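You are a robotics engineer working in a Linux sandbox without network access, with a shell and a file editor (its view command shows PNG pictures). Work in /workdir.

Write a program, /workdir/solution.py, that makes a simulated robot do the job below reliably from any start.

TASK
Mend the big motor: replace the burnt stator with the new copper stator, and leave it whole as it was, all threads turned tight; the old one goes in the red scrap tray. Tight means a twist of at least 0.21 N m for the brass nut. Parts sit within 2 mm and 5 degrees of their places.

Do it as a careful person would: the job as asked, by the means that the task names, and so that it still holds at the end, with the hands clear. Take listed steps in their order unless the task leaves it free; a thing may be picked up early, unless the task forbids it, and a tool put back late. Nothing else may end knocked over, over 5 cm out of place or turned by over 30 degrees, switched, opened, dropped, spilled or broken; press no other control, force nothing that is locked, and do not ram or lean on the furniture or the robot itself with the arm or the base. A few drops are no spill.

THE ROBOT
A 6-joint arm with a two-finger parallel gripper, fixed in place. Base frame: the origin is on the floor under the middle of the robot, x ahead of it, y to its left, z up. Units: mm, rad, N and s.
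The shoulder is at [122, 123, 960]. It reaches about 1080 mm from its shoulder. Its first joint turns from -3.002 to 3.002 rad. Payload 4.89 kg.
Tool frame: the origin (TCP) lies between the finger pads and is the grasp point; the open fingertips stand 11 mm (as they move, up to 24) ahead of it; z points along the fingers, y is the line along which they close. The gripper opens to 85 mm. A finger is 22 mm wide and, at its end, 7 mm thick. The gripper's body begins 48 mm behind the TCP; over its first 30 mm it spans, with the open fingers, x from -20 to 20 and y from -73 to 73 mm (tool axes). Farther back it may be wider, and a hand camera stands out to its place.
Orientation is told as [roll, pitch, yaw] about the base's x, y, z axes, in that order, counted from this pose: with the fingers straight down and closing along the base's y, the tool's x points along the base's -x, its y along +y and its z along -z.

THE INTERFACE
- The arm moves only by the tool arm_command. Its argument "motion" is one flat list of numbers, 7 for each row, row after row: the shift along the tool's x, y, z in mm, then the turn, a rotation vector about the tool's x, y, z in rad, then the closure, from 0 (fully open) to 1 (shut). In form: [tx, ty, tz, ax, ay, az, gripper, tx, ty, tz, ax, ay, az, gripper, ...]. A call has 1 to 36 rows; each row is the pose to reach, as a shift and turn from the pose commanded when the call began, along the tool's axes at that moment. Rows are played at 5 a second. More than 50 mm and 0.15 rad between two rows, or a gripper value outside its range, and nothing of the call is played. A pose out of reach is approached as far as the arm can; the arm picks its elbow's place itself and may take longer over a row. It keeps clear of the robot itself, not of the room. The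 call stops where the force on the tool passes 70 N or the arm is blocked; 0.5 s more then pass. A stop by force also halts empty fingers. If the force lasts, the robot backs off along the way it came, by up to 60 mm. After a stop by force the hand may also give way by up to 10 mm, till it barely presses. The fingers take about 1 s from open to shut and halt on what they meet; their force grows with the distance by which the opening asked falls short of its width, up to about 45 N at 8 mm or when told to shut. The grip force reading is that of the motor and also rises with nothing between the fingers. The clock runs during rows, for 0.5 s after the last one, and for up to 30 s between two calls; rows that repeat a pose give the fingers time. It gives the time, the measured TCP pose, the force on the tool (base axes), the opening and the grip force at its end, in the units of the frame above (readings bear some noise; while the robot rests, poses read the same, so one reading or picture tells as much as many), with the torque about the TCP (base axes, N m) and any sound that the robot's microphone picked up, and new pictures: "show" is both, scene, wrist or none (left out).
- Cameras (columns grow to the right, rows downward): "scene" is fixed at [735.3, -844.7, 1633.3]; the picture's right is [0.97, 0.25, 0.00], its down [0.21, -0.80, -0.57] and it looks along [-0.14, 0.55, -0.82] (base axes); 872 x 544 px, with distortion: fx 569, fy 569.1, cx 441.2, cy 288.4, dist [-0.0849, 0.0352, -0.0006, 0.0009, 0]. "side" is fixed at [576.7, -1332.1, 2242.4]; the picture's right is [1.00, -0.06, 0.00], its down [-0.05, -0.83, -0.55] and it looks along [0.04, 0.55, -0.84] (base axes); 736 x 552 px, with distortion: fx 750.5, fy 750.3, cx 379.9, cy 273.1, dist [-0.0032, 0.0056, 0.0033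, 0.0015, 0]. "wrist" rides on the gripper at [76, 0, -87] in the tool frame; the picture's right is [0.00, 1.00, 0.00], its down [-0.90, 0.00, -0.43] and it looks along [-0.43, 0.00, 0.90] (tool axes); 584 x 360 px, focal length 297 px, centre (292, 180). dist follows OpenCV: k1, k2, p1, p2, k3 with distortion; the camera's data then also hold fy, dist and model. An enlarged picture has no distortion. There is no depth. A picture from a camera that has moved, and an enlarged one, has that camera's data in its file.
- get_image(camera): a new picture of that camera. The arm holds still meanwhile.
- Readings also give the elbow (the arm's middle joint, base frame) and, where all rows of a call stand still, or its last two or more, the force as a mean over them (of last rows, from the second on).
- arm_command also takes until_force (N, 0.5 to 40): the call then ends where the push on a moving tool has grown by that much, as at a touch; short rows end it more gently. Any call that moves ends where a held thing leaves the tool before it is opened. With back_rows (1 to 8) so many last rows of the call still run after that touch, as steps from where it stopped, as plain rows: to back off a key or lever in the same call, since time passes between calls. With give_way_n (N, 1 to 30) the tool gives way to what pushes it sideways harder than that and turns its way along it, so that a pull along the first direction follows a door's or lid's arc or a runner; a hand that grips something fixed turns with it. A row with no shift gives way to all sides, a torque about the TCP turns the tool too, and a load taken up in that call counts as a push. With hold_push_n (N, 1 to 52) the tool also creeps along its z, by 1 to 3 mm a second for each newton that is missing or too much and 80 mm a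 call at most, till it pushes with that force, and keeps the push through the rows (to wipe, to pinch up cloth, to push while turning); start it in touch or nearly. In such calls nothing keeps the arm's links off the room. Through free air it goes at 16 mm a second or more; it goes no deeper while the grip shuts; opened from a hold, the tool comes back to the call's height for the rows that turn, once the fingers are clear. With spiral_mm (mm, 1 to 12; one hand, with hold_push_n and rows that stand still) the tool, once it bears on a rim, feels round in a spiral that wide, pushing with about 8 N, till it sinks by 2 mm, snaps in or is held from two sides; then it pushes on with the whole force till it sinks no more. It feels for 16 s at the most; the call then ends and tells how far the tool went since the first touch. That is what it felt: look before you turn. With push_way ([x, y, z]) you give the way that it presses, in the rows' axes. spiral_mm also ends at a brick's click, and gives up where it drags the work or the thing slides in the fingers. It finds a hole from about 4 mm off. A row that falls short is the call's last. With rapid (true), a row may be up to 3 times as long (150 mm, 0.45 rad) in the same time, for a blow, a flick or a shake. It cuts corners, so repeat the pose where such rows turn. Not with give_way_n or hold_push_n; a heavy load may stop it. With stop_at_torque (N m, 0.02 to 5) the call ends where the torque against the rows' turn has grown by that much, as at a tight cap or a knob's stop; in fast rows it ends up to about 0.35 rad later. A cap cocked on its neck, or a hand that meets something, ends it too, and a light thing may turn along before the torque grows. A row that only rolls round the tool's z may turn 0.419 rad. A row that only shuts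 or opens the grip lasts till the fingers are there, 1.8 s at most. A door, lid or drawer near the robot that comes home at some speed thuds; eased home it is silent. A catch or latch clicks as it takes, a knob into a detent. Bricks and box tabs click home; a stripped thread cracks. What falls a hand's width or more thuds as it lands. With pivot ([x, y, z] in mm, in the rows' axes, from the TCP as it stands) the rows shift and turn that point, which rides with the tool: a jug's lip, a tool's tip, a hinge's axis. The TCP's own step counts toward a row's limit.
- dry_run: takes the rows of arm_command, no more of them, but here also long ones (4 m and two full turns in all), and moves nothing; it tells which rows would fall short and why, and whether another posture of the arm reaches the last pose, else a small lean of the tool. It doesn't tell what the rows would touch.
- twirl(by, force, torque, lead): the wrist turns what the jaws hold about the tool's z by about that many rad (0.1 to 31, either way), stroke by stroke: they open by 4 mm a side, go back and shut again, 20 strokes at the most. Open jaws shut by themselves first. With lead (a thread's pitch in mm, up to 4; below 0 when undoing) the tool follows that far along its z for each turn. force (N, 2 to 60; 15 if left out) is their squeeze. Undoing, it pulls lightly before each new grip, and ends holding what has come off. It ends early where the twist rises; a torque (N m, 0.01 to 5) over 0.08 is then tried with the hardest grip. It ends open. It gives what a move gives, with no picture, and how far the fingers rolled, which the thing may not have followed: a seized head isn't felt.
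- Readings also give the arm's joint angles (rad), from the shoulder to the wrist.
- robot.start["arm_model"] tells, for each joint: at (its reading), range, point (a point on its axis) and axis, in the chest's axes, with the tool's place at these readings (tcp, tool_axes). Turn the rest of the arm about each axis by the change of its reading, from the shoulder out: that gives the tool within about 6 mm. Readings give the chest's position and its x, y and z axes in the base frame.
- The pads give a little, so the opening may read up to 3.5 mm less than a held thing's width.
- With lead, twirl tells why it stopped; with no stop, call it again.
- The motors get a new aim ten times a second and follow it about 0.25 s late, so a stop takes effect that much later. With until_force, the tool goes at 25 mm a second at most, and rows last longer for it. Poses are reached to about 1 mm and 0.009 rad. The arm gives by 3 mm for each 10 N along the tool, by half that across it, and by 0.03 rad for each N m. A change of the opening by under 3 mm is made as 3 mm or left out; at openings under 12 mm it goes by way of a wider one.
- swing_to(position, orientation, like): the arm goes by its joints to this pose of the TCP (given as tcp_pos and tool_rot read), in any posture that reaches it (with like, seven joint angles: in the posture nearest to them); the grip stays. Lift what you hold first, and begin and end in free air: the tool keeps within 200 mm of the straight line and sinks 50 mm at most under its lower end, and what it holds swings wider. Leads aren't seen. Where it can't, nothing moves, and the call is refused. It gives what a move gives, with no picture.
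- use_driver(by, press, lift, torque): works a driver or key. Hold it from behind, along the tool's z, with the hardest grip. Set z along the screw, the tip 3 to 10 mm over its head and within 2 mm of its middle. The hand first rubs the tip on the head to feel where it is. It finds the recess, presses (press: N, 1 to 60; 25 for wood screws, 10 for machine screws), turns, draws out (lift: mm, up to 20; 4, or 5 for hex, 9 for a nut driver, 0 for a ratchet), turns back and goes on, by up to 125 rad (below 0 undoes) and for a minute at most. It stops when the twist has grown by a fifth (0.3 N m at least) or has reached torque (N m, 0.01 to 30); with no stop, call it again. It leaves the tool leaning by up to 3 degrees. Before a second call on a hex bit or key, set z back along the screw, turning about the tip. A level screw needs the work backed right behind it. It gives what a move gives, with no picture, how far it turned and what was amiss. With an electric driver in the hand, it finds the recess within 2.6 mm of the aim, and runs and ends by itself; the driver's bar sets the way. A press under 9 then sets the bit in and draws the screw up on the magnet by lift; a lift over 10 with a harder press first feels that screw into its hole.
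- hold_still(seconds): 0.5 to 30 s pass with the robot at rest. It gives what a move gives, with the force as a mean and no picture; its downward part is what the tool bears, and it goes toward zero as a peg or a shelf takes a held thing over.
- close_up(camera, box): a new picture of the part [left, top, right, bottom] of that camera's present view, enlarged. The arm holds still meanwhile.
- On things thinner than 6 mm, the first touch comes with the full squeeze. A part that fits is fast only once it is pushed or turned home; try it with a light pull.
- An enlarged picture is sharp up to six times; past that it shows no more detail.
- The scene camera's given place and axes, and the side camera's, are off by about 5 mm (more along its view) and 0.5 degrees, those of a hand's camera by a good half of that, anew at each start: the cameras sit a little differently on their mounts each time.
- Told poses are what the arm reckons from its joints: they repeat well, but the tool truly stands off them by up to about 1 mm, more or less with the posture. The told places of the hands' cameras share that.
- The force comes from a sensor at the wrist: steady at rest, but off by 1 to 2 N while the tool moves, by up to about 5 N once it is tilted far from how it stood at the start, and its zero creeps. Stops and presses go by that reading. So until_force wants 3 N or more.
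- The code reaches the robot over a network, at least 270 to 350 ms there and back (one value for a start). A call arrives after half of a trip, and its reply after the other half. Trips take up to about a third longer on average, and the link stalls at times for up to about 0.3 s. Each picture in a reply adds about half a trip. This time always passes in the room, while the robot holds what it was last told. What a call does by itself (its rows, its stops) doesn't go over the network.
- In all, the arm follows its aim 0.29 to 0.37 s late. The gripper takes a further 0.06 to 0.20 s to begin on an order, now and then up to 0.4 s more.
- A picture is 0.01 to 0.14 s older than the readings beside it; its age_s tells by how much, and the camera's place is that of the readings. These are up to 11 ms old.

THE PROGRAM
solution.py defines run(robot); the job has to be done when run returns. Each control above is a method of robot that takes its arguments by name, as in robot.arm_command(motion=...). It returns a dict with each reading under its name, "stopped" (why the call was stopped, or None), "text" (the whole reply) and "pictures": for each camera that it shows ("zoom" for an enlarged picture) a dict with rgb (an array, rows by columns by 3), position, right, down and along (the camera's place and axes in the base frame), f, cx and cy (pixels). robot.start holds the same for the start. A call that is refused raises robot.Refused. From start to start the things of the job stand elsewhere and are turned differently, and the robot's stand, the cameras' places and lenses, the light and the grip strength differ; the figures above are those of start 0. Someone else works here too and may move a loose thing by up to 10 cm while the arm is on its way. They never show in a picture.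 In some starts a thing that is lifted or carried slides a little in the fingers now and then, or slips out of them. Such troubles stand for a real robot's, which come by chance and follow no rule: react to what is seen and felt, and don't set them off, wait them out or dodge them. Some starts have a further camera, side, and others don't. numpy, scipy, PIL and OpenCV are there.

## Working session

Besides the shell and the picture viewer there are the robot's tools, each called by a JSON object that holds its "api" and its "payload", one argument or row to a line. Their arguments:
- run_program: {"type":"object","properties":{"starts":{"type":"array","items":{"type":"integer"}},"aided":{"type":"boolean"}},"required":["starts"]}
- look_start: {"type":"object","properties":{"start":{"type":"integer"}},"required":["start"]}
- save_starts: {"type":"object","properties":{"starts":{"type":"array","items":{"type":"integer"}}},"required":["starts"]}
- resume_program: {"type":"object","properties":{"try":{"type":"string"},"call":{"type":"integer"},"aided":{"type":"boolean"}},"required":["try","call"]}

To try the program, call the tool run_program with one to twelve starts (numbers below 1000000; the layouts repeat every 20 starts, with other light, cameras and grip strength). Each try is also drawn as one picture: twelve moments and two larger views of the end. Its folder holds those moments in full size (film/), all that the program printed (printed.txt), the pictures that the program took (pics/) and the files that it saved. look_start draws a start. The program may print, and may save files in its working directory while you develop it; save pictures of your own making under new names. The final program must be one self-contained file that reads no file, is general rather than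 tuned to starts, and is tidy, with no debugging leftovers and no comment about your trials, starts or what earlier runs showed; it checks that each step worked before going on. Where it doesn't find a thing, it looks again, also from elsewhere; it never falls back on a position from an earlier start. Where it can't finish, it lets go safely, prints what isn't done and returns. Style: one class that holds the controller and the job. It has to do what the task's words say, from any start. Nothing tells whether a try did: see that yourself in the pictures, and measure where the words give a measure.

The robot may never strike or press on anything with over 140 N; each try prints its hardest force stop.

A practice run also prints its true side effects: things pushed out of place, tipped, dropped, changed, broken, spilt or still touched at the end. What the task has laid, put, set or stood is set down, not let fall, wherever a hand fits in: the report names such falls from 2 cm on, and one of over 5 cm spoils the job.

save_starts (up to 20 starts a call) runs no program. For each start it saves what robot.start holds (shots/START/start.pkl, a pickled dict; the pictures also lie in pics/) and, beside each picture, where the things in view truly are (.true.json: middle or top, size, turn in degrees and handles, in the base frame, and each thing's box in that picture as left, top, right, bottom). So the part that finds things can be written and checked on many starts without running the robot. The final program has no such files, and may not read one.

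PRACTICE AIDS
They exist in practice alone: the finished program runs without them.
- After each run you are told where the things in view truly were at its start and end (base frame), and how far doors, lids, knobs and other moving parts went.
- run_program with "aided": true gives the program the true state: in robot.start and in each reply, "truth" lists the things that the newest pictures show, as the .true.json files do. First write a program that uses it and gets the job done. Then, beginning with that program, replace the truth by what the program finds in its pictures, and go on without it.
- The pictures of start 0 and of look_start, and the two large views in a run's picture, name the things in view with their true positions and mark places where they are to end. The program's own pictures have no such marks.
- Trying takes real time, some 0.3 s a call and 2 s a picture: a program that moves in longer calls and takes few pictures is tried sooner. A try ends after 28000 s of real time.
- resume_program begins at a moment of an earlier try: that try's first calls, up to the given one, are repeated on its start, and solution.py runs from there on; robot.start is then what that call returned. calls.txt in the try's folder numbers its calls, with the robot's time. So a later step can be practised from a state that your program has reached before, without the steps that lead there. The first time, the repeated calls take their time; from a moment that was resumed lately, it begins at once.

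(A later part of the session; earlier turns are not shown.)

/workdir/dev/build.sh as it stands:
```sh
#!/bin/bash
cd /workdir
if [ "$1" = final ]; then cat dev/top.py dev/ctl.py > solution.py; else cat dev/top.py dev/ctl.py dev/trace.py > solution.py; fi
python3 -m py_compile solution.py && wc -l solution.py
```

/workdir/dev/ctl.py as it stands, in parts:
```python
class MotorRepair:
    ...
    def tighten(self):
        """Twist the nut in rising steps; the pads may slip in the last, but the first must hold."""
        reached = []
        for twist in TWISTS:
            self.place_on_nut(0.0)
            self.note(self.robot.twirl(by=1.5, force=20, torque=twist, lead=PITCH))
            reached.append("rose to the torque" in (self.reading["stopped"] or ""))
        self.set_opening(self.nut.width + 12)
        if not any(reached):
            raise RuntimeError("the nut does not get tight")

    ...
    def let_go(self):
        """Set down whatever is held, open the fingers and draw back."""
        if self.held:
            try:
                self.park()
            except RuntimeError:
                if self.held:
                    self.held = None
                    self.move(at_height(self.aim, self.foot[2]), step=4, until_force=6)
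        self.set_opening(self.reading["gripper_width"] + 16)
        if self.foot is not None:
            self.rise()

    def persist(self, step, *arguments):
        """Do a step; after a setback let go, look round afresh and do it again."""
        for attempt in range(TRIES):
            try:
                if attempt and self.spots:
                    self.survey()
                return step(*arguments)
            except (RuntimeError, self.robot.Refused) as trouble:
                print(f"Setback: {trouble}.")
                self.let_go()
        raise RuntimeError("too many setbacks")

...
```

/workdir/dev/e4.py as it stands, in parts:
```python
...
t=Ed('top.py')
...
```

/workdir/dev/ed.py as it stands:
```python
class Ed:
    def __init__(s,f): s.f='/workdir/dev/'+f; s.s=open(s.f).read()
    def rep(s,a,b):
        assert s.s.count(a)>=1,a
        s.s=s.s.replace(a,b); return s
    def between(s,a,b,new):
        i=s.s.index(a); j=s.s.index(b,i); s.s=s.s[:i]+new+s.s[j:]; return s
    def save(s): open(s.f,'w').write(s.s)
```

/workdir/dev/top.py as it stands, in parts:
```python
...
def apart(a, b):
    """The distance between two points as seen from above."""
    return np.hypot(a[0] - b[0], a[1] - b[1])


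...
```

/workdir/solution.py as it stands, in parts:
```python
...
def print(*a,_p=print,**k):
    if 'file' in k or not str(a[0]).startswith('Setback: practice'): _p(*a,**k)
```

{"api": "run_program", "payload": {
  "starts": [1,2,3,4,7,8],
  "aided": true
}}

```text
start 1: the program ran to its end; ended at 1582 s after 800 calls; force stops 0; side effects: none; picture: runs/030_start1/film.png
truly, at the start (base frame, mm): copper stator middle [862.0, -586.0, 751.0], turned 5.0 degrees; large motor bell middle [750.0, -438.0, 795.0], turned -45.0 degrees; brass nut middle [750.0, -438.0, 818.0], turned -45.0 degrees; burnt stator middle [750.0, -438.0, 790.0], turned -45.0 degrees; red scrap tray top [636.0, -311.0, 744.0], turned -45.0 degrees; red scrap tray middle [636.0, -311.0, 752.0], turned -45.0 degrees
truly, at the end (base frame, mm): copper stator middle [750.0, -439.0, 790.0], turned 46.0 degrees; large motor bell middle [750.0, -438.0, 795.0], turned -48.0 degrees; brass nut middle [750.0, -438.0, 818.0], turned 19.0 degrees; burnt stator middle [635.0, -312.0, 755.0], turned -31.0 degrees; red scrap tray top [636.0, -311.0, 744.0], turned -45.0 degrees; red banana plug middle [957.0, -681.0, 746.0], turned -45.0 degrees; red scrap tray middle [636.0, -311.0, 752.0], turned -45.0 degrees; leaflet middle [925.0, -303.0, 873.0], turned -45.0 degrees; red test lead middle [922.0, -760.0, 743.0]; red banana plug middle [1001.0, -725.0, 746.0], turned -45.0 degrees; black banana plug middle [1037.0, -762.0, 746.0], turned -45.0 degrees
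Setback: the nut did not stay as it was put.
LAID bell [-75. -71.] [-1.  -0.2] face
 took [-0. -1. -0.] 30.5
LAID burnt stator [-51. -78.] [-0.8 -0.6] face
 took [ 0.  1. -0.] 21.9
LAID copper stator [-100. -106.] [ 0.9 -0.4] face
 took [ 0. -1. -0.] 21.9
The motor has its copper stator, the nut is tight and the burnt stator is in the tray.

start 2: the program ran to its end; ended at 1642 s after 825 calls; force stops 0; side effects: none; picture: runs/030_start2/film.png
truly, at the start (base frame, mm): copper stator middle [690.0, -488.0, 751.0], turned -131.0 degrees; large motor bell middle [643.0, -544.0, 795.0], turned -45.0 degrees; brass nut middle [643.0, -544.0, 818.0], turned -45.0 degrees; burnt stator middle [643.0, -544.0, 790.0], turned -45.0 degrees; red scrap tray top [530.0, -417.0, 744.0], turned -45.0 degrees; red scrap tray middle [530.0, -417.0, 752.0], turned -45.0 degrees
truly, at the end (base frame, mm): copper stator middle [644.0, -545.0, 790.0], turned -164.0 degrees; large motor bell middle [643.0, -544.0, 795.0], turned -42.0 degrees; brass nut middle [643.0, -544.0, 818.0], turned -42.0 degrees; burnt stator middle [529.0, -418.0, 755.0], turned -48.0 degrees; red scrap tray top [530.0, -417.0, 744.0], turned -45.0 degrees; red banana plug middle [851.0, -787.0, 746.0], turned -45.0 degrees; red scrap tray middle [530.0, -417.0, 752.0], turned -45.0 degrees; leaflet middle [782.0, -386.0, 873.0], turned -46.0 degrees; red test lead middle [816.0, -866.0, 743.0]; red banana plug middle [894.0, -831.0, 746.0], turned -45.0 degrees
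LAID nut [ 70. -49.] [-0. -1.] rim
 took [ 1.  0. -0.] 28.8
LAID bell [  55. -102.] [0.6 0.8] face
 took [ 0.  1. -0.] 30.4
LAID burnt stator [ 78. -31.] [-0.5  0.9] rim
 took [ 1.  0. -0.] 40.0
LAID copper stator [105.  77.] [-0.6 -0.8] face
 took [-0.  1.  0.] 22.0
The motor has its copper stator, the nut is tight and the burnt stator is in the tray.

start 3: the program ran to its end; ended at 1577 s after 824 calls; force stops 0; side effects: none; picture: runs/030_start3/film.png
truly, at the start (base frame, mm): copper stator middle [619.0, -471.0, 751.0], turned -126.0 degrees; large motor bell middle [643.0, -332.0, 795.0], turned -45.0 degrees; brass nut middle [643.0, -332.0, 818.0], turned -45.0 degrees; burnt stator middle [643.0, -332.0, 790.0], turned -45.0 degrees; red scrap tray top [530.0, -205.0, 744.0], turned -45.0 degrees; door lever middle [573.0, 236.0, 1021.0], turned to -0.0 degrees (shut 0.0, open 40.0); leaflet middle [758.0, -185.0, 873.0], turned -46.0 degrees; red scrap tray middle [530.0, -205.0, 752.0], turned -45.0 degrees
truly, at the end (base frame, mm): copper stator middle [644.0, -332.0, 790.0], turned -45.0 degrees; large motor bell middle [643.0, -332.0, 795.0], turned -48.0 degrees; brass nut middle [643.0, -332.0, 818.0], turned -37.0 degrees; burnt stator middle [531.0, -205.0, 755.0], turned -60.0 degrees; red scrap tray top [530.0, -205.0, 744.0], turned -45.0 degrees; leaflet middle [758.0, -185.0, 873.0], turned -46.0 degrees; red banana plug middle [851.0, -575.0, 746.0], turned -45.0 degrees; red scrap tray middle [530.0, -205.0, 752.0], turned -45.0 degrees; red test lead middle [816.0, -654.0, 743.0]; red banana plug middle [894.0, -619.0, 746.0], turned -45.0 degrees
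truly, parts that move: door lever turns from 0 (shut) to 40 (open) degrees: -0 at the start, -0 to -0 on the way, -0 at the end
SLIP nut [ -3. -91.  88.]
Setback: the nut slipped out of the fingers.
LAID bell [ 94. -42.] [ 0.9 -0.4] rim
 took [1. 0. 0.] 49.5
LAID burnt stator [ -47. -117.] [ 0.4 -0.9] face
 took [ 0. -1.  0.] 22.0
SLIP copper stator [  82. -114.  111.]
Setback: the copper stator slipped out of the fingers.
LAID copper stator [90. 11.] [ 0.6 -0.8] rim
 took [1. 0. 0.] 39.5
The motor has its copper stator, the nut is tight and the burnt stator is in the tray.

start 4: the program ran to its end; ended at 1424 s after 744 calls; force stops 0; side effects: none; picture: runs/030_start4/film.png
truly, at the start (base frame, mm): copper stator middle [494.0, -495.0, 751.0], turned 38.0 degrees; large motor bell middle [608.0, -368.0, 795.0], turned -45.0 degrees; brass nut middle [608.0, -368.0, 818.0], turned -45.0 degrees; burnt stator middle [608.0, -368.0, 790.0], turned -45.0 degrees; red scrap tray top [495.0, -240.0, 744.0], turned -45.0 degrees; door lever middle [538.0, 200.0, 1021.0], turned to -0.0 degrees (shut 0.0, open 40.0); door middle [334.0, 404.0, 999.0], turned to 0.0 degrees (shut 0.0, open 100.0); red scrap tray middle [495.0, -240.0, 752.0], turned -45.0 degrees
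truly, at the end (base frame, mm): copper stator middle [608.0, -368.0, 790.0], turned 105.0 degrees; large motor bell middle [608.0, -368.0, 795.0], turned 11.0 degrees; brass nut middle [608.0, -368.0, 818.0], turned -65.0 degrees; burnt stator middle [494.0, -242.0, 755.0], turned -66.0 degrees; red scrap tray top [495.0, -240.0, 744.0], turned -45.0 degrees; red banana plug middle [815.0, -610.0, 746.0], turned -45.0 degrees; red scrap tray middle [495.0, -240.0, 752.0], turned -45.0 degrees; leaflet middle [762.0, -222.0, 873.0], turned -40.0 degrees; red test lead middle [781.0, -689.0, 743.0]; red banana plug middle [859.0, -654.0, 746.0], turned -45.0 degrees
truly, parts that move: door lever turns from 0 (shut) to 40 (open) degrees: -0 at the start, -0 to -0 on the way, -0 at the end; door turns from 0 (shut) to 100 (open) degrees: 0 at the start, 0 to 0 on the way, 0 at the end
Setback: the nut did not stay as it was put.
LAID bell [  5. -96.] [-0.7 -0.7] face
 took [ 0.  1. -0.] 30.4
LAID burnt stator [ 77. -94.] [-1.   0.1] face
 took [-0.  1.  0.] 22.0
LAID copper stator [ 13. -83.] [ 0.8 -0.5] rim
 took [ 1.  0. -0.] 40.9
The motor has its copper stator, the nut is tight and the burnt stator is in the tray.

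start 7: the program ran to its end; ended at 1698 s after 1164 calls; force stops 0; side effects: none; picture: runs/030_start7/film.png
truly, at the start (base frame, mm): copper stator middle [861.0, -460.0, 751.0], turned -112.0 degrees; large motor bell middle [750.0, -368.0, 795.0], turned -45.0 degrees; brass nut middle [750.0, -368.0, 818.0], turned -45.0 degrees; burnt stator middle [750.0, -368.0, 790.0], turned -45.0 degrees; red scrap tray top [636.0, -240.0, 744.0], turned -45.0 degrees; red scrap tray middle [636.0, -240.0, 752.0], turned -45.0 degrees
truly, at the end (base frame, mm): copper stator middle [896.0, -401.0, 761.0], turned 93.0 degrees; large motor bell middle [631.0, -368.0, 756.0], turned -90.0 degrees; brass nut middle [681.0, -464.0, 747.0], turned 44.0 degrees; burnt stator middle [635.0, -241.0, 755.0], turned -45.0 degrees; red scrap tray top [636.0, -240.0, 744.0], turned -45.0 degrees; leaflet middle [895.0, -235.0, 873.0], turned -41.0 degrees; red banana plug middle [957.0, -610.0, 746.0], turned -45.0 degrees; red scrap tray middle [636.0, -240.0, 752.0], turned -45.0 degrees; red test lead middle [922.0, -689.0, 743.0]; red banana plug middle [1001.0, -654.0, 746.0], turned -45.0 degrees
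LAID nut [-52. -91.] [ 0.8 -0.6] face
 took [ 0. -1.  0.] 15.0
SLIP bell [-136. -134.  155.]
Setback: the bell slipped out of the fingers.
Setback: the burnt stator met something on its way down.
SLIP copper stator [-169. -122.   99.]
Setback: the copper stator slipped out of the fingers.
LAID copper stator [123.  85.] [-0.7 -0.7] rim
Setback: the hand cannot get at the copper stator.
Setback: the hand cannot get at the copper stator.
Setback: the hand cannot get at the copper stator.
Setback: the hand cannot get at the copper stator.
Setback: the hand cannot get at the copper stator.
Setback: the hand cannot get at the copper stator.
Stopped: too many setbacks. Not done: fit the copper stator; fit the bell; fit and tighten the nut; draw the hand clear.

start 8: the program ran to its end; ended at 1957 s after 972 calls; force stops 0; side effects: none; picture: runs/030_start8/film.png
truly, at the start (base frame, mm): copper stator middle [721.0, -547.0, 751.0], turned 60.0 degrees; large motor bell middle [643.0, -474.0, 795.0], turned -45.0 degrees; brass nut middle [643.0, -474.0, 818.0], turned -45.0 degrees; burnt stator middle [643.0, -474.0, 790.0], turned -45.0 degrees; red scrap tray top [530.0, -346.0, 744.0], turned -45.0 degrees; door lever middle [573.0, 94.0, 1021.0], turned to -0.0 degrees (shut 0.0, open 40.0); red scrap tray middle [530.0, -346.0, 752.0], turned -45.0 degrees; leaflet middle [814.0, -339.0, 873.0], turned -49.0 degrees
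truly, at the end (base frame, mm): copper stator middle [721.0, -547.0, 751.0], turned 60.0 degrees; large motor bell middle [643.0, -474.0, 795.0], turned -44.0 degrees; brass nut middle [714.0, -582.0, 755.0], turned 132.0 degrees; burnt stator middle [643.0, -474.0, 790.0], turned -45.0 degrees; red scrap tray top [530.0, -346.0, 744.0], turned -45.0 degrees; red banana plug middle [851.0, -716.0, 746.0], turned -45.0 degrees; red scrap tray middle [530.0, -346.0, 752.0], turned -45.0 degrees; leaflet middle [814.0, -339.0, 873.0], turned -49.0 degrees; red test lead middle [816.0, -795.0, 743.0]; red banana plug middle [894.0, -760.0, 746.0], turned -45.0 degrees
truly, parts that move: door lever turns from 0 (shut) to 40 (open) degrees: -0 at the start, -0 to -0 on the way, -0 at the end
LAID nut [127. -27.] [-0.1 -1. ] rim
Setback: the hand cannot get at the nut.
Setback: the hand cannot get at the nut.
Setback: the hand cannot get at the nut.
Setback: the hand cannot get at the nut.
Setback: the hand cannot get at the nut.
Setback: the hand cannot get at the nut.
Setback: the hand cannot get at the nut.
Stopped: too many setbacks. Not done: take the nut off; take the bell off; scrap the burnt stator; fit the copper stator; fit the bell; fit and tighten the nut; draw the hand clear.
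```

```bash
cd /workdir; for s in 1 4; do grep -B6 -m1 'RAISE release' runs/030_start$s/log.txt | cut -c1-180; done; echo; grep -B12 -m1 'RAISE .* met something' runs/030_start7/log.txt | cut -c1-180; echo; grep -B5 -m1 'RAISE approach the hand' runs/030_start7/log.txt | cut -c1-180;  echo; grep -B5 -m1 'RAISE approach the hand' runs/030_start8/log.txt | cut -c1-180; grep 'calibrate ->' runs/030_start[78]/log.txt; grep -m1 'survey ->' runs/030_start7/log.txt
```

```text
  241 carry([ 672.75 -478.31  768.86], [-0.16 -0.99  0.  ])
   241 plan nut -> ([ 670.85 -487.72  784.15],R) lean 33 yaw 81
   254 measure nut [ 672.87 -478.19  768.6 ] -> [ 672.73 -477.67  768.71] q 0.64 tilt 87.2 true [674.0, -470.0, 769.0] tilt 90 yaw 171.0 z26
  259 lower(754.86) -> True top [ 673.15 -478.31  754.58] F [3.4, 0.3, -2.6]
  259 release()
   264 measure nut [ 673.15 -478.31  754.58] -> !None q 0.18 true [656.0, -468.0, 755.0] tilt 90 yaw -8.0 z27
  !RAISE release the nut did not stay as it was put
  241 carry([ 695.74 -416.59  770.06], [-0.04 -1.    0.  ])
   241 plan nut -> ([ 691.25 -425.66  784.36],R) lean 36 yaw 87
   254 measure nut [ 695.84 -416.62  770.62] -> [ 695.68 -416.39  770.43] q 0.68 tilt 88.0 true [696.0, -410.0, 769.0] tilt 90 yaw 177.0 z26
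  259 lower(756.06) -> True top [ 695.7  -416.83  756.88] F [-0.9, -0.4, 2.2]
  259 release()
   264 measure nut [ 695.7  -416.83  756.88] -> !None q 0.42 true [709.0, -410.0, 755.0] tilt 90 yaw 178.0 z27
  !RAISE release the nut did not stay as it was put

   547 approach(burnt stator)
    547 plan burnt stator -> ([ 746.36 -512.5   766.68],R) lean 57 yaw -120
    560 measure burnt stator [ 753.3  -500.46  762.26] -> [ 753.43 -500.06  762.1 ] q 0.98 tilt 0.4 true [754.0, -500.0, 751.0] tilt 0 yaw -45.0 z62
    564 measure burnt stator [ 753.41 -500.1   762.26] -> [ 753.65 -500.03  762.13] q 0.99 tilt 0.2 true [754.0, -500.0, 751.0] tilt 0 yaw -45.0 z63
   567 squeeze(burnt stator) -> None w 39.4 gf 34.8 F [-2.1, 0.8, -0.5] T -0.24 j6 0.80 z 766.8
  569 plan burnt stator -> None 
  569 plan burnt stator -> None 
  569 plan burnt stator -> ([ 647.4  -411.63  774.7 ],R) lean 36 yaw -11
  569 carry([ 652.6  -408.65  774.76], [-0.98  0.19  0.  ])
   569 plan burnt stator -> ([ 646.16 -417.95  784.87],R) lean 54 yaw -11
   579 measure burnt stator [ 652.6  -409.69  775.37] -> [ 652.83 -409.8   775.27] q 0.93 tilt 89.5 true [664.0, -412.0, 775.0] tilt 90 yaw 79.0 z64
  584 lower(760.76) -> False top [ 652.74 -409.38  765.6 ] F [-1.4, 0.6, -0.3]
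 !RAISE scrap the burnt stator met something on its way down

    look wrist f126
    941 measure copper stator [ 749.13 -368.21  801.26] -> !None q 0.26 true [896.0, -401.0, 761.0] tilt 90 yaw 93.0 z127
    941 measure copper stator [ 885.13 -400.21  762.26] -> [ 886.74 -401.74  758.93] q 0.70 tilt 89.8 true [896.0, -401.0, 761.0] tilt 90 yaw 93.0 z128
   941 plan copper stator -> None 
   941 plan copper stator -> None 
  !RAISE approach the hand cannot get at the copper stator

    look wrist f73
    473 measure nut [ 643.5  -472.62  825.36] -> !None q 0.31 true [714.0, -582.0, 755.0] tilt 90 yaw 132.0 z74
    473 measure nut [ 713.5  -580.62  754.86] -> [ 708.58 -584.78  752.38] q 0.54 tilt 90.0 true [714.0, -582.0, 755.0] tilt 90 yaw 132.0 z75
   473 plan nut -> None 
   473 plan nut -> None 
  !RAISE approach the hand cannot get at the nut
runs/030_start7/log.txt: 45 calibrate -> None foot [ 749.13 -368.21  740.26] eye [ 78.43   0.78 -88.62] frame -45.0
runs/030_start8/log.txt: 53 calibrate -> None foot [ 643.5  -472.62  739.86] eye [ 76.2   -0.29 -86.7 ] frame -45.2
 53 survey -> None tray [ 637.13 -238.21  740.26] card 103.00 spots 60
```

```bash
cd /workdir/dev; python3 - <<'E'
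from ed import Ed
c=Ed('ctl.py')
c.rep('''        """Set down whatever is held, open the fingers and draw back."""
        if self.held:
            try:
''','''        """Set down whatever is held, away from the trouble, open the fingers and draw back."""
        if self.held:
            self.spots = [spot for spot in self.spots if apart(spot, self.aim) > 60]
            try:
''')
c.rep('''                if attempt and self.spots:''','''                if attempt and self.card:''')
c.save()
E
./build.sh; cp top.py top_v3.py; cp ctl.py ctl_v3.py
```

```text
1091 solution.py
```

{"api": "run_program", "payload": {
  "starts": [312,313,314,315,316,317,318,319,321,326,327,330]
}}

```text
start 312: the program ran to its end; ended at 565 s after 285 calls; force stops 0; side effects: none; picture: runs/031_start312/film.png
truly, at the start (base frame, mm): copper stator middle [502.0, -552.0, 751.0], turned -100.0 degrees; large motor bell middle [573.0, -403.0, 795.0], turned -45.0 degrees; brass nut middle [573.0, -403.0, 818.0], turned -45.0 degrees; burnt stator middle [573.0, -403.0, 790.0], turned -45.0 degrees; red scrap tray top [460.0, -276.0, 744.0], turned -45.0 degrees; door lever middle [503.0, 165.0, 1021.0], turned to -0.0 degrees (shut 0.0, open 40.0)
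truly, at the end (base frame, mm): copper stator middle [573.0, -403.0, 790.0], turned -104.0 degrees; large motor bell middle [573.0, -403.0, 795.0], turned -46.0 degrees; brass nut middle [573.0, -403.0, 818.0], turned -42.0 degrees; burnt stator middle [459.0, -275.0, 755.0], turned -45.0 degrees; red scrap tray top [460.0, -276.0, 744.0], turned -45.0 degrees; leaflet middle [764.0, -303.0, 873.0], turned -44.0 degrees; red banana plug middle [780.0, -646.0, 746.0], turned -45.0 degrees; red scrap tray middle [460.0, -276.0, 752.0], turned -45.0 degrees; red test lead middle [745.0, -724.0, 743.0]; red banana plug middle [824.0, -689.0, 746.0], turned -45.0 degrees; black banana plug middle [861.0, -726.0, 746.0], turned -45.0 degrees
truly, parts that move: door lever turns from 0 (shut) to 40 (open) degrees: -0 at the start, -0 to -0 on the way, -0 at the end
The motor has its copper stator, the nut is tight and the burnt stator is in the tray.

start 313: the program ran to its end; ended at 617 s after 318 calls; force stops 0; side effects: none; picture: runs/031_start313/film.png
truly, at the start (base frame, mm): copper stator middle [849.0, -565.0, 751.0], turned -2.0 degrees; large motor bell middle [750.0, -438.0, 795.0], turned -45.0 degrees; brass nut middle [750.0, -438.0, 818.0], turned -45.0 degrees; burnt stator middle [750.0, -438.0, 790.0], turned -45.0 degrees; red scrap tray top [636.0, -311.0, 744.0], turned -45.0 degrees
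truly, at the end (base frame, mm): copper stator middle [750.0, -438.0, 790.0], turned 75.0 degrees; large motor bell middle [750.0, -438.0, 795.0], turned -44.0 degrees; brass nut middle [750.0, -438.0, 818.0], turned -51.0 degrees; burnt stator middle [635.0, -311.0, 755.0], turned -45.0 degrees; red scrap tray top [636.0, -311.0, 744.0], turned -45.0 degrees; red banana plug middle [957.0, -681.0, 746.0], turned -45.0 degrees; red scrap tray middle [636.0, -311.0, 752.0], turned -45.0 degrees; red test lead middle [922.0, -760.0, 743.0]; leaflet middle [899.0, -276.0, 873.0], turned -44.0 degrees; red banana plug middle [1001.0, -725.0, 746.0], turned -45.0 degrees
The motor has its copper stator, the nut is tight and the burnt stator is in the tray.

start 314: the program ran to its end; ended at 775 s after 414 calls; force stops 0; side effects: none; picture: runs/031_start314/film.png
truly, at the start (base frame, mm): copper stator middle [626.0, -590.0, 751.0], turned 29.0 degrees; large motor bell middle [679.0, -438.0, 795.0], turned -45.0 degrees; brass nut middle [679.0, -438.0, 818.0], turned -45.0 degrees; burnt stator middle [679.0, -438.0, 790.0], turned -45.0 degrees; red scrap tray top [566.0, -311.0, 744.0], turned -45.0 degrees; red scrap tray middle [566.0, -311.0, 752.0], turned -45.0 degrees; leaflet middle [830.0, -291.0, 873.0], turned -49.0 degrees
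truly, at the end (base frame, mm): copper stator middle [679.0, -439.0, 790.0], turned 15.0 degrees; large motor bell middle [679.0, -438.0, 795.0], turned -47.0 degrees; brass nut middle [679.0, -438.0, 818.0], turned 14.0 degrees; burnt stator middle [563.0, -313.0, 755.0], turned -48.0 degrees; red scrap tray top [566.0, -311.0, 744.0], turned -45.0 degrees; red banana plug middle [886.0, -681.0, 746.0], turned -45.0 degrees; red scrap tray middle [566.0, -311.0, 752.0], turned -45.0 degrees; leaflet middle [830.0, -291.0, 873.0], turned -49.0 degrees; red test lead middle [852.0, -760.0, 743.0]; red banana plug middle [930.0, -725.0, 746.0], turned -45.0 degrees; black banana plug middle [967.0, -762.0, 746.0], turned -45.0 degrees
SLIP nut [ -85. -100.  130.]
Setback: the nut slipped out of the fingers.
SLIP nut [-171. -119.   97.]
Setback: the nut slipped out of the fingers.
SLIP nut [ -80. -113.  160.]
Setback: the nut slipped out of the fingers.
SLIP burnt stator [  0.   0. 130.]
Setback: the burnt stator slipped out of the fingers.
The motor has its copper stator, the nut is tight and the burnt stator is in the tray.

start 315: the program ran to its end; ended at 577 s after 286 calls; force stops 0; side effects: none; picture: runs/031_start315/film.png
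truly, at the start (base frame, mm): copper stator middle [728.0, -460.0, 751.0], turned 57.0 degrees; large motor bell middle [643.0, -332.0, 795.0], turned -45.0 degrees; brass nut middle [643.0, -332.0, 818.0], turned -45.0 degrees; burnt stator middle [643.0, -332.0, 790.0], turned -45.0 degrees; red scrap tray top [530.0, -205.0, 744.0], turned -45.0 degrees
truly, at the end (base frame, mm): copper stator middle [644.0, -332.0, 790.0], turned 45.0 degrees; large motor bell middle [643.0, -332.0, 795.0], turned -49.0 degrees; brass nut middle [643.0, -332.0, 818.0], turned -56.0 degrees; burnt stator middle [529.0, -204.0, 755.0], turned -45.0 degrees; red scrap tray top [530.0, -205.0, 744.0], turned -45.0 degrees; leaflet middle [819.0, -216.0, 873.0], turned -51.0 degrees; red banana plug middle [851.0, -575.0, 746.0], turned -45.0 degrees; red scrap tray middle [530.0, -205.0, 752.0], turned -45.0 degrees; red test lead middle [816.0, -654.0, 743.0]; red banana plug middle [894.0, -619.0, 746.0], turned -45.0 degrees
The motor has its copper stator, the nut is tight and the burnt stator is in the tray.

start 316: the program ran to its end; ended at 554 s after 286 calls; force stops 0; side effects: none; picture: runs/031_start316/film.png
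truly, at the start (base frame, mm): copper stator middle [664.0, -464.0, 751.0], turned 115.0 degrees; large motor bell middle [643.0, -332.0, 795.0], turned -45.0 degrees; brass nut middle [643.0, -332.0, 818.0], turned -45.0 degrees; burnt stator middle [643.0, -332.0, 790.0], turned -45.0 degrees; red scrap tray top [530.0, -205.0, 744.0], turned -45.0 degrees; door lever middle [573.0, 236.0, 1021.0], turned to -0.0 degrees (shut 0.0, open 40.0); red scrap tray middle [530.0, -205.0, 752.0], turned -45.0 degrees; leaflet middle [811.0, -226.0, 873.0], turned -42.0 degrees
truly, at the end (base frame, mm): copper stator middle [644.0, -332.0, 790.0], turned 106.0 degrees; large motor bell middle [643.0, -332.0, 795.0], turned -43.0 degrees; brass nut middle [643.0, -332.0, 818.0], turned -54.0 degrees; burnt stator middle [530.0, -204.0, 755.0], turned -45.0 degrees; red scrap tray top [530.0, -205.0, 744.0], turned -45.0 degrees; leaflet middle [811.0, -226.0, 873.0], turned -42.0 degrees; red banana plug middle [851.0, -575.0, 746.0], turned -45.0 degrees; red scrap tray middle [530.0, -205.0, 752.0], turned -45.0 degrees; red test lead middle [816.0, -654.0, 743.0]; red banana plug middle [894.0, -619.0, 746.0], turned -45.0 degrees
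truly, parts that move: door lever turns from 0 (shut) to 40 (open) degrees: -0 at the start, -0 to -0 on the way, -0 at the end
The motor has its copper stator, the nut is tight and the burnt stator is in the tray.

start 317: the program ran to its end; ended at 597 s after 307 calls; force stops 0; side effects: none; picture: runs/031_start317/film.png
truly, at the start (base frame, mm): copper stator middle [481.0, -541.0, 751.0], turned 141.0 degrees; large motor bell middle [573.0, -403.0, 795.0], turned -45.0 degrees; brass nut middle [573.0, -403.0, 818.0], turned -45.0 degrees; burnt stator middle [573.0, -403.0, 790.0], turned -45.0 degrees; red scrap tray top [460.0, -276.0, 744.0], turned -45.0 degrees; door lever middle [503.0, 165.0, 1021.0], turned to -0.0 degrees (shut 0.0, open 40.0); red scrap tray middle [460.0, -276.0, 752.0], turned -45.0 degrees; leaflet middle [717.0, -255.0, 873.0], turned -47.0 degrees
truly, at the end (base frame, mm): copper stator middle [573.0, -403.0, 790.0], turned 135.0 degrees; large motor bell middle [573.0, -403.0, 795.0], turned -46.0 degrees; brass nut middle [573.0, -403.0, 818.0], turned -46.0 degrees; burnt stator middle [459.0, -277.0, 755.0], turned -44.0 degrees; red scrap tray top [460.0, -276.0, 744.0], turned -45.0 degrees; red banana plug middle [780.0, -646.0, 746.0], turned -45.0 degrees; leaflet middle [717.0, -255.0, 873.0], turned -47.0 degrees; red scrap tray middle [460.0, -276.0, 752.0], turned -45.0 degrees; red test lead middle [745.0, -724.0, 743.0]; red banana plug middle [824.0, -689.0, 746.0], turned -45.0 degrees
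truly, parts that move: door lever turns from 0 (shut) to 40 (open) degrees: -0 at the start, -0 to -0 on the way, -0 at the end
SLIP burnt stator [  0.   0. 131.]
Setback: the burnt stator slipped out of the fingers.
The motor has its copper stator, the nut is tight and the burnt stator is in the tray.

start 318: the program ran to its end; ended at 674 s after 344 calls; force stops 0; side effects: none; picture: runs/031_start318/film.png
truly, at the start (base frame, mm): copper stator middle [669.0, -544.0, 751.0], turned -122.0 degrees; large motor bell middle [679.0, -438.0, 795.0], turned -45.0 degrees; brass nut middle [679.0, -438.0, 818.0], turned -45.0 degrees; burnt stator middle [679.0, -438.0, 790.0], turned -45.0 degrees; red scrap tray top [566.0, -311.0, 744.0], turned -45.0 degrees; door lever middle [609.0, 130.0, 1021.0], turned to -0.0 degrees (shut 0.0, open 40.0); door middle [404.0, 334.0, 999.0], turned to 0.0 degrees (shut 0.0, open 100.0)
truly, at the end (base frame, mm): copper stator middle [679.0, -439.0, 790.0], turned -135.0 degrees; large motor bell middle [679.0, -438.0, 795.0], turned -46.0 degrees; brass nut middle [679.0, -438.0, 818.0], turned 79.0 degrees; burnt stator middle [563.0, -311.0, 755.0], turned -45.0 degrees; red scrap tray top [565.0, -310.0, 744.0], turned -46.0 degrees; red banana plug middle [886.0, -681.0, 746.0], turned -45.0 degrees; leaflet middle [848.0, -312.0, 873.0], turned -40.0 degrees; red scrap tray middle [565.0, -310.0, 752.0], turned -46.0 degrees; red test lead middle [852.0, -760.0, 743.0]; red banana plug middle [930.0, -725.0, 746.0], turned -45.0 degrees
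truly, parts that move: door lever turns from 0 (shut) to 40 (open) degrees: -0 at the start, -0 to -0 on the way, -0 at the end; door turns from 0 (shut) to 100 (open) degrees: 0 at the start, 0 to 0 on the way, 0 at the end
SLIP nut [ -88. -103.  130.]
Setback: the nut slipped out of the fingers.
The motor has its copper stator, the nut is tight and the burnt stator is in the tray.

start 319: the program ran to its end; ended at 680 s after 337 calls; force stops 0; side effects: none; picture: runs/031_start319/film.png
truly, at the start (base frame, mm): copper stator middle [780.0, -584.0, 751.0], turned 113.0 degrees; large motor bell middle [714.0, -403.0, 795.0], turned -45.0 degrees; brass nut middle [714.0, -403.0, 818.0], turned -45.0 degrees; burnt stator middle [714.0, -403.0, 790.0], turned -45.0 degrees; red scrap tray top [601.0, -276.0, 744.0], turned -45.0 degrees; red scrap tray middle [601.0, -276.0, 752.0], turned -45.0 degrees
truly, at the end (base frame, mm): copper stator middle [714.0, -403.0, 790.0], turned 135.0 degrees; large motor bell middle [714.0, -403.0, 795.0], turned -46.0 degrees; brass nut middle [714.0, -403.0, 818.0], turned -56.0 degrees; burnt stator middle [600.0, -275.0, 755.0], turned -45.0 degrees; red scrap tray top [601.0, -276.0, 744.0], turned -45.0 degrees; leaflet middle [842.0, -258.0, 873.0], turned -48.0 degrees; red banana plug middle [921.0, -646.0, 746.0], turned -45.0 degrees; red scrap tray middle [601.0, -276.0, 752.0], turned -45.0 degrees; red test lead middle [887.0, -724.0, 743.0]; red banana plug middle [965.0, -689.0, 746.0], turned -45.0 degrees
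The motor has its copper stator, the nut is tight and the burnt stator is in the tray.

start 321: the program ran to its end; ended at 622 s after 317 calls; force stops 0; side effects: none; picture: runs/031_start321/film.png
truly, at the start (base frame, mm): copper stator middle [862.0, -586.0, 751.0], turned 5.0 degrees; large motor bell middle [750.0, -438.0, 795.0], turned -45.0 degrees; brass nut middle [750.0, -438.0, 818.0], turned -45.0 degrees; burnt stator middle [750.0, -438.0, 790.0], turned -45.0 degrees; red scrap tray top [636.0, -311.0, 744.0], turned -45.0 degrees
truly, at the end (base frame, mm): copper stator middle [749.0, -438.0, 790.0], turned 15.0 degrees; large motor bell middle [750.0, -438.0, 795.0], turned -47.0 degrees; brass nut middle [750.0, -438.0, 818.0], turned -51.0 degrees; burnt stator middle [633.0, -313.0, 755.0], turned -46.0 degrees; red scrap tray top [636.0, -311.0, 744.0], turned -45.0 degrees; red banana plug middle [957.0, -681.0, 746.0], turned -45.0 degrees; red scrap tray middle [636.0, -311.0, 752.0], turned -45.0 degrees; leaflet middle [925.0, -303.0, 873.0], turned -45.0 degrees; red test lead middle [922.0, -760.0, 743.0]; red banana plug middle [1001.0, -725.0, 746.0], turned -45.0 degrees
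The motor has its copper stator, the nut is tight and the burnt stator is in the tray.

start 326: the program ran to its end; ended at 661 s after 339 calls; force stops 0; side effects: none; picture: runs/031_start326/film.png
truly, at the start (base frame, mm): copper stator middle [862.0, -578.0, 751.0], turned 92.0 degrees; large motor bell middle [750.0, -438.0, 795.0], turned -45.0 degrees; brass nut middle [750.0, -438.0, 818.0], turned -45.0 degrees; burnt stator middle [750.0, -438.0, 790.0], turned -45.0 degrees; red scrap tray top [636.0, -311.0, 744.0], turned -45.0 degrees; door lever middle [679.0, 130.0, 1021.0], turned to -0.0 degrees (shut 0.0, open 40.0); door middle [475.0, 334.0, 999.0], turned to 0.0 degrees (shut 0.0, open 100.0)
truly, at the end (base frame, mm): copper stator middle [750.0, -438.0, 790.0], turned 105.0 degrees; large motor bell middle [750.0, -438.0, 795.0], turned -44.0 degrees; brass nut middle [750.0, -438.0, 818.0], turned -48.0 degrees; burnt stator middle [636.0, -312.0, 755.0], turned -45.0 degrees; red scrap tray top [636.0, -311.0, 744.0], turned -45.0 degrees; red banana plug middle [957.0, -681.0, 746.0], turned -45.0 degrees; red scrap tray middle [636.0, -311.0, 752.0], turned -45.0 degrees; red test lead middle [922.0, -760.0, 743.0]; leaflet middle [914.0, -289.0, 873.0], turned -44.0 degrees; red banana plug middle [1001.0, -725.0, 746.0], turned -45.0 degrees
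truly, parts that move: door lever turns from 0 (shut) to 40 (open) degrees: -0 at the start, -0 to -0 on the way, -0 at the end; door turns from 0 (shut) to 100 (open) degrees: 0 at the start, 0 to 0 on the way, 0 at the end
The motor has its copper stator, the nut is tight and the burnt stator is in the tray.

start 327: the program ran to its end; ended at 620 s after 331 calls; force stops 0; side effects: none; picture: runs/031_start327/film.png
truly, at the start (base frame, mm): copper stator middle [861.0, -460.0, 751.0], turned -112.0 degrees; large motor bell middle [750.0, -368.0, 795.0], turned -45.0 degrees; brass nut middle [750.0, -368.0, 818.0], turned -45.0 degrees; burnt stator middle [750.0, -368.0, 790.0], turned -45.0 degrees; red scrap tray top [636.0, -240.0, 744.0], turned -45.0 degrees; red scrap tray middle [636.0, -240.0, 752.0], turned -45.0 degrees; door lever middle [679.0, 200.0, 1021.0], turned to -0.0 degrees (shut 0.0, open 40.0); leaflet middle [895.0, -235.0, 873.0], turned -41.0 degrees
truly, at the end (base frame, mm): copper stator middle [750.0, -368.0, 790.0], turned -105.0 degrees; large motor bell middle [750.0, -368.0, 795.0], turned -47.0 degrees; brass nut middle [750.0, -368.0, 818.0], turned -55.0 degrees; burnt stator middle [636.0, -242.0, 755.0], turned -45.0 degrees; red scrap tray top [636.0, -240.0, 744.0], turned -45.0 degrees; leaflet middle [895.0, -235.0, 873.0], turned -41.0 degrees; red banana plug middle [957.0, -610.0, 746.0], turned -45.0 degrees; red scrap tray middle [636.0, -240.0, 752.0], turned -45.0 degrees; red test lead middle [922.0, -689.0, 743.0]; red banana plug middle [1001.0, -654.0, 746.0], turned -45.0 degrees
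truly, parts that move: door lever turns from 0 (shut) to 40 (open) degrees: -0 at the start, -0 to -0 on the way, -0 at the end
SLIP copper stator [  80. -105.  130.]
Setback: the copper stator slipped out of the fingers.
The motor has its copper stator, the nut is tight and the burnt stator is in the tray.

start 330: the program ran to its end; ended at 922 s after 485 calls; force stops 0; side effects: none; picture: runs/031_start330/film.png
truly, at the start (base frame, mm): copper stator middle [736.0, -475.0, 751.0], turned 109.0 degrees; large motor bell middle [643.0, -403.0, 795.0], turned -45.0 degrees; brass nut middle [643.0, -403.0, 818.0], turned -45.0 degrees; burnt stator middle [643.0, -403.0, 790.0], turned -45.0 degrees; red scrap tray top [530.0, -276.0, 744.0], turned -45.0 degrees; red scrap tray middle [530.0, -276.0, 752.0], turned -45.0 degrees
truly, at the end (base frame, mm): copper stator middle [644.0, -403.0, 790.0], turned 106.0 degrees; large motor bell middle [643.0, -403.0, 795.0], turned -48.0 degrees; brass nut middle [643.0, -403.0, 818.0], turned 64.0 degrees; burnt stator middle [528.0, -277.0, 755.0], turned -46.0 degrees; red scrap tray top [530.0, -276.0, 744.0], turned -45.0 degrees; red banana plug middle [851.0, -646.0, 746.0], turned -45.0 degrees; red scrap tray middle [530.0, -276.0, 752.0], turned -45.0 degrees; leaflet middle [803.0, -262.0, 873.0], turned -44.0 degrees; red test lead middle [816.0, -724.0, 743.0]; red banana plug middle [894.0, -689.0, 746.0], turned -45.0 degrees
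SLIP nut [ -1.  -0. 130.]
Setback: the nut slipped out of the fingers.
SLIP nut [ -44. -123.  159.]
Setback: the nut slipped out of the fingers.
SLIP nut [ -83. -107.  104.]
Setback: the nut slipped out of the fingers.
SLIP nut [-73. -73. 130.]
Setback: the nut slipped out of the fingers.
SLIP bell [ -0.  -1. 130.]
Setback: the bell slipped out of the fingers.
The motor has its copper stator, the nut is tight and the burnt stator is in the tray.
```

```bash
cd /workdir; for r in runs/031_*; do echo -n "${r#runs/} "; grep -A4 'turn_nut(5.70) -> True' $r/log.txt | grep -o 'twirl 0.[0-9]* the twist at the wrist [a-z]* [a-z]* [a-z]* [a-z]*\| [0-9.]*$' | tr '\n' ' ' | sed 's/the twist at the wrist//g; s/rose to the torque/ok/g'; tail -1 $r/log.txt | grep -o '\-> .* q' ; done; grep -l 'crack' runs/031_*/log.txt
```

```text
031_start312  836.2 twirl 0.3  ok  0.454 twirl 0.45  ok  0.0 twirl 0.45  ok  0.14 -> [ 572.94 -402.99  825.29] q
031_start313  836.4 twirl 0.3  ok  0.0 twirl 0.45  ok  0.279 twirl 0.45  ok  0.349 -> [ 750.28 -438.09  825.17] q
031_start314  836.6 twirl 0.3  ok  0.209 twirl 0.45  ok  0.157 twirl 0.45  ok  0.279 -> [ 679.12 -438.76  825.44] q
031_start315  836.6 twirl 0.3  ok  0.0 twirl 0.45  ok  0.279 twirl 0.45  ok  0.0 -> [ 643.66 -332.13  825.34] q
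031_start316  836.7 twirl 0.3  ok  0.0 twirl 0.45  ok  0.332 twirl 0.45  ok  0.0 -> [ 642.92 -331.89  825.48] q
031_start317  836.5 twirl 0.3  ok  0.279 twirl 0.45  ok  0.0 twirl 0.45  ok  0.0 -> [ 573.29 -403.05  825.26] q
031_start318  836.6 twirl 0.3  ok  0.157 twirl 0.45  ok  0.14 twirl 0.45  ok  0.157 -> [ 678.95 -438.59  825.6 ] q
031_start319  836.8 twirl 0.3  ok  0.157 twirl 0.45  ok  0.279 twirl 0.45  ok  0.349 -> [ 714.47 -402.95  824.42] q
031_start321  837.6 twirl 0.3  ok  0.0 twirl 0.45  ok  0.279 twirl 0.45  ok  0.332 -> [ 749.64 -438.52  825.83] q
031_start326  835.8 twirl 0.3  ok  0.017 twirl 0.45  ok  0.157 twirl 0.45  ok  0.349 -> [ 749.99 -437.68  824.51] q
031_start327  836.7 twirl 0.3  ok  0.157 twirl 0.45  ok  0.349 twirl 0.45  ok  0.0 -> [ 749.67 -368.16  825.17] q
031_start330  837.9 twirl 0.3  ok  0.279 twirl 0.45  ok  0.279 twirl 0.45  ok  0.349 -> [ 643.74 -402.86  826.55] q
```

View /workdir/runs/031_start330/film.png

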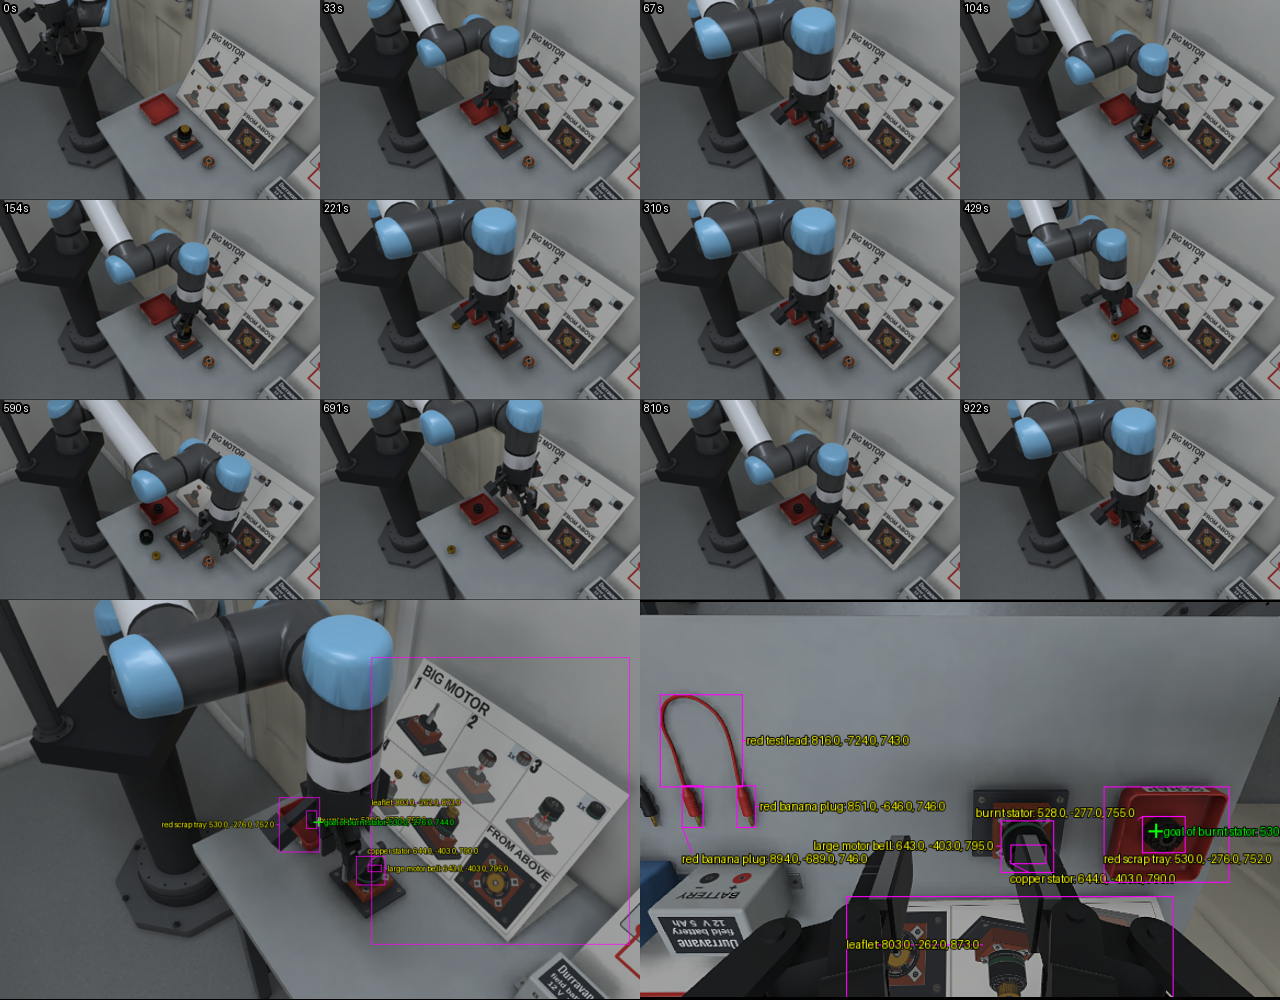

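```bash
cd /workdir; dev/build.sh final; python3 - <<'E'
import ast,re,collections
s=open('solution.py').read(); t=ast.parse(s)
names=[n.name for n in ast.walk(t) if isinstance(n,(ast.FunctionDef,ast.ClassDef))]
for n in t.body:
    if isinstance(n,ast.Assign): names+=[x.id for y in n.targets for x in ast.walk(y) if isinstance(x,ast.Name)]
    if isinstance(n,(ast.Import,ast.ImportFrom)): names+=[a.asname or a.name for a in n.names]
print('unused',[n for n in names if len(re.findall(r'\b'+n+r'\b',s))<2])
for f in ast.walk(t):
    if isinstance(f,ast.FunctionDef):
        st={x.id for x in ast.walk(f) if isinstance(x,ast.Name) and isinstance(x.ctx,ast.Store)}|{a.arg for a in f.args.args}
        ld={x.id for x in ast.walk(f) if isinstance(x,ast.Name) and isinstance(x.ctx,ast.Load)}
        u=st-ld-{'_','self'}
        if u: print(f.name,u)
print(max(map(len,s.split('\n'))), re.findall(r'truth|open\(|pickle|trial|debug',s))
E
grep -n '#' solution.py | cut -c1-130; sed -n '/def approach/,/def pick/p;/def search/,/def set_frame/p' solution.py
```

```text
1011 solution.py
unused ['__init__']
110 []
23:TRAVEL = 130.0  # height of the TCP above the bench between places
24:HOVER = 45.0  # from a grasp up to the pose that looks at the part
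25:STROKE = 2.85  # the wrist rolls from -STROKE to STROKE
26:TWISTS = (0.3, 0.45, 0.45)  # each well over the 0.21 N m that counts as tight
27:STEEP = 1.0  # a grip with this lean leaves the hand room to tip a part by a quarter turn
30:# Poses about the motor: to the right, toward the card, up, and the hand's turn.
36:# Colours as ranges of hue (degrees), saturation and brightness (1 is the bench's grey).
43:# The motor and its place. Heights are above the bench.
46:THREAD_START = 93.0  # top of the nut before its thread takes
48:BELL_DRAG = 0.04  # how far the nut turns the bell along as it tightens
50:MOTOR_SOLIDS = ((6, 55, 0), (30, 34, 0), (39, 0, 25), (SHAFT_TOP, 0, 6))  # top, half side, radius
54:# A ring is its radius and the span of it that shows: 1 faces the camera, -1 faces away.
256:                if number > 1:  # at a slant the edges are coarse, and their run tells more than their fit
419:        self.grip = None  # the held part's top centre and axis in the tool frame
432:        self.foot = None  # where the motor's axis meets the bench
433:        self.frame = None  # the motor's axes: to the right, toward the card, up
438:    # Moving
456:            # Readings scatter about the commanded pose, so each corrects it only by a share.
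527:    # Planning
558:        floor = self.foot[2] + (-1.5 if self.held else 0.5)  # a held part is lowered by touch
582:    # Seeing
611:            hub = (part.faces[0][1][0], (-0.8, 1))  # the shaft hides the bore and the hub's far edge
629:            if part.top[2] < lowest[2]:  # depth is what a picture tells worst
729:    # Handling
893:    # The nut
959:    # The job
    def search(self, part, first=0):
        """Look for the part from one lookout after another, then from round each place that is like it."""
        part.top, lookouts = None, list(LOOKOUTS[first:] + LOOKOUTS[:first])
        self.go_to_lookout(LOOKOUTS[0])
        self.set_opening(85)
        for place in part_guesses(self.look(), part, self.foot, self.card):
            if apart(place, self.foot) < 300:
                lookouts += lookouts_round((place - self.foot) @ self.frame)
        for lookout in lookouts:
            self.go_to_lookout(lookout)
            guesses = [self.foot + part.seat * UP] + part_guesses(self.look(), part, self.foot, self.card)
            if any(self.sighted(part, guess, reach=20) for guess in guesses):
                return
        raise RuntimeError(f"the {part.name} is not in sight")

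    def set_frame(self, back):
    def approach(self, part):
        """Bring the open fingers round the part, following it if it has been moved."""
        for attempt in range(TRIES):
            if part.top is None:
                self.search(part, first=attempt)
            was = copy(part)
            pose = (part.inverted and self.plan(part, part.top, part.axis, [grip_on(part, STEEP)])
                    or self.plan(part, part.top, part.axis, [grip_on(part, lean) for lean in LEANS])
                    or self.plan(part, part.top, part.axis, side_grips(part)))
            if pose is None:
                part.top = None
                continue
            position, rotation = pose
            self.set_opening(span(part, rotation.T @ part.axis) + 20)
            if sideways(rotation.T @ part.axis):
                self.travel(position, rotation)
                return
            for height in (HOVER, 0):
                self.travel(position + part.top - was.top + height * UP, rotation)
                if not any(self.sighted(part, part.top, part.axis, reach) for reach in (10, 30)):
                    part.top = None
                if (part.top is None or np.linalg.norm(part.top - was.top) > 4
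                        or tilt_of(part.axis, was.axis) > 0.15 or part.inverted != was.inverted):
                    break
            else:
                return
        raise RuntimeError(f"the hand cannot get at the {part.name}")

    def pick(self, part):
```

```bash
cd /workdir/dev; python3 - <<'E'
from ed import Ed
c=Ed('ctl.py')
c.rep('''"""Twist the nut in rising steps; the pads may slip in the last, but the first must hold."""''','''"""Twist the nut in rising steps; the pads may slip, so one at least must reach its torque."""''')
c.save()
E
./build.sh final; md5sum ../solution.py; cp ../solution.py final_v3.py
```

```text
1011 solution.py
b9938931e605848a111d90448e4fcda8  ../solution.py
```

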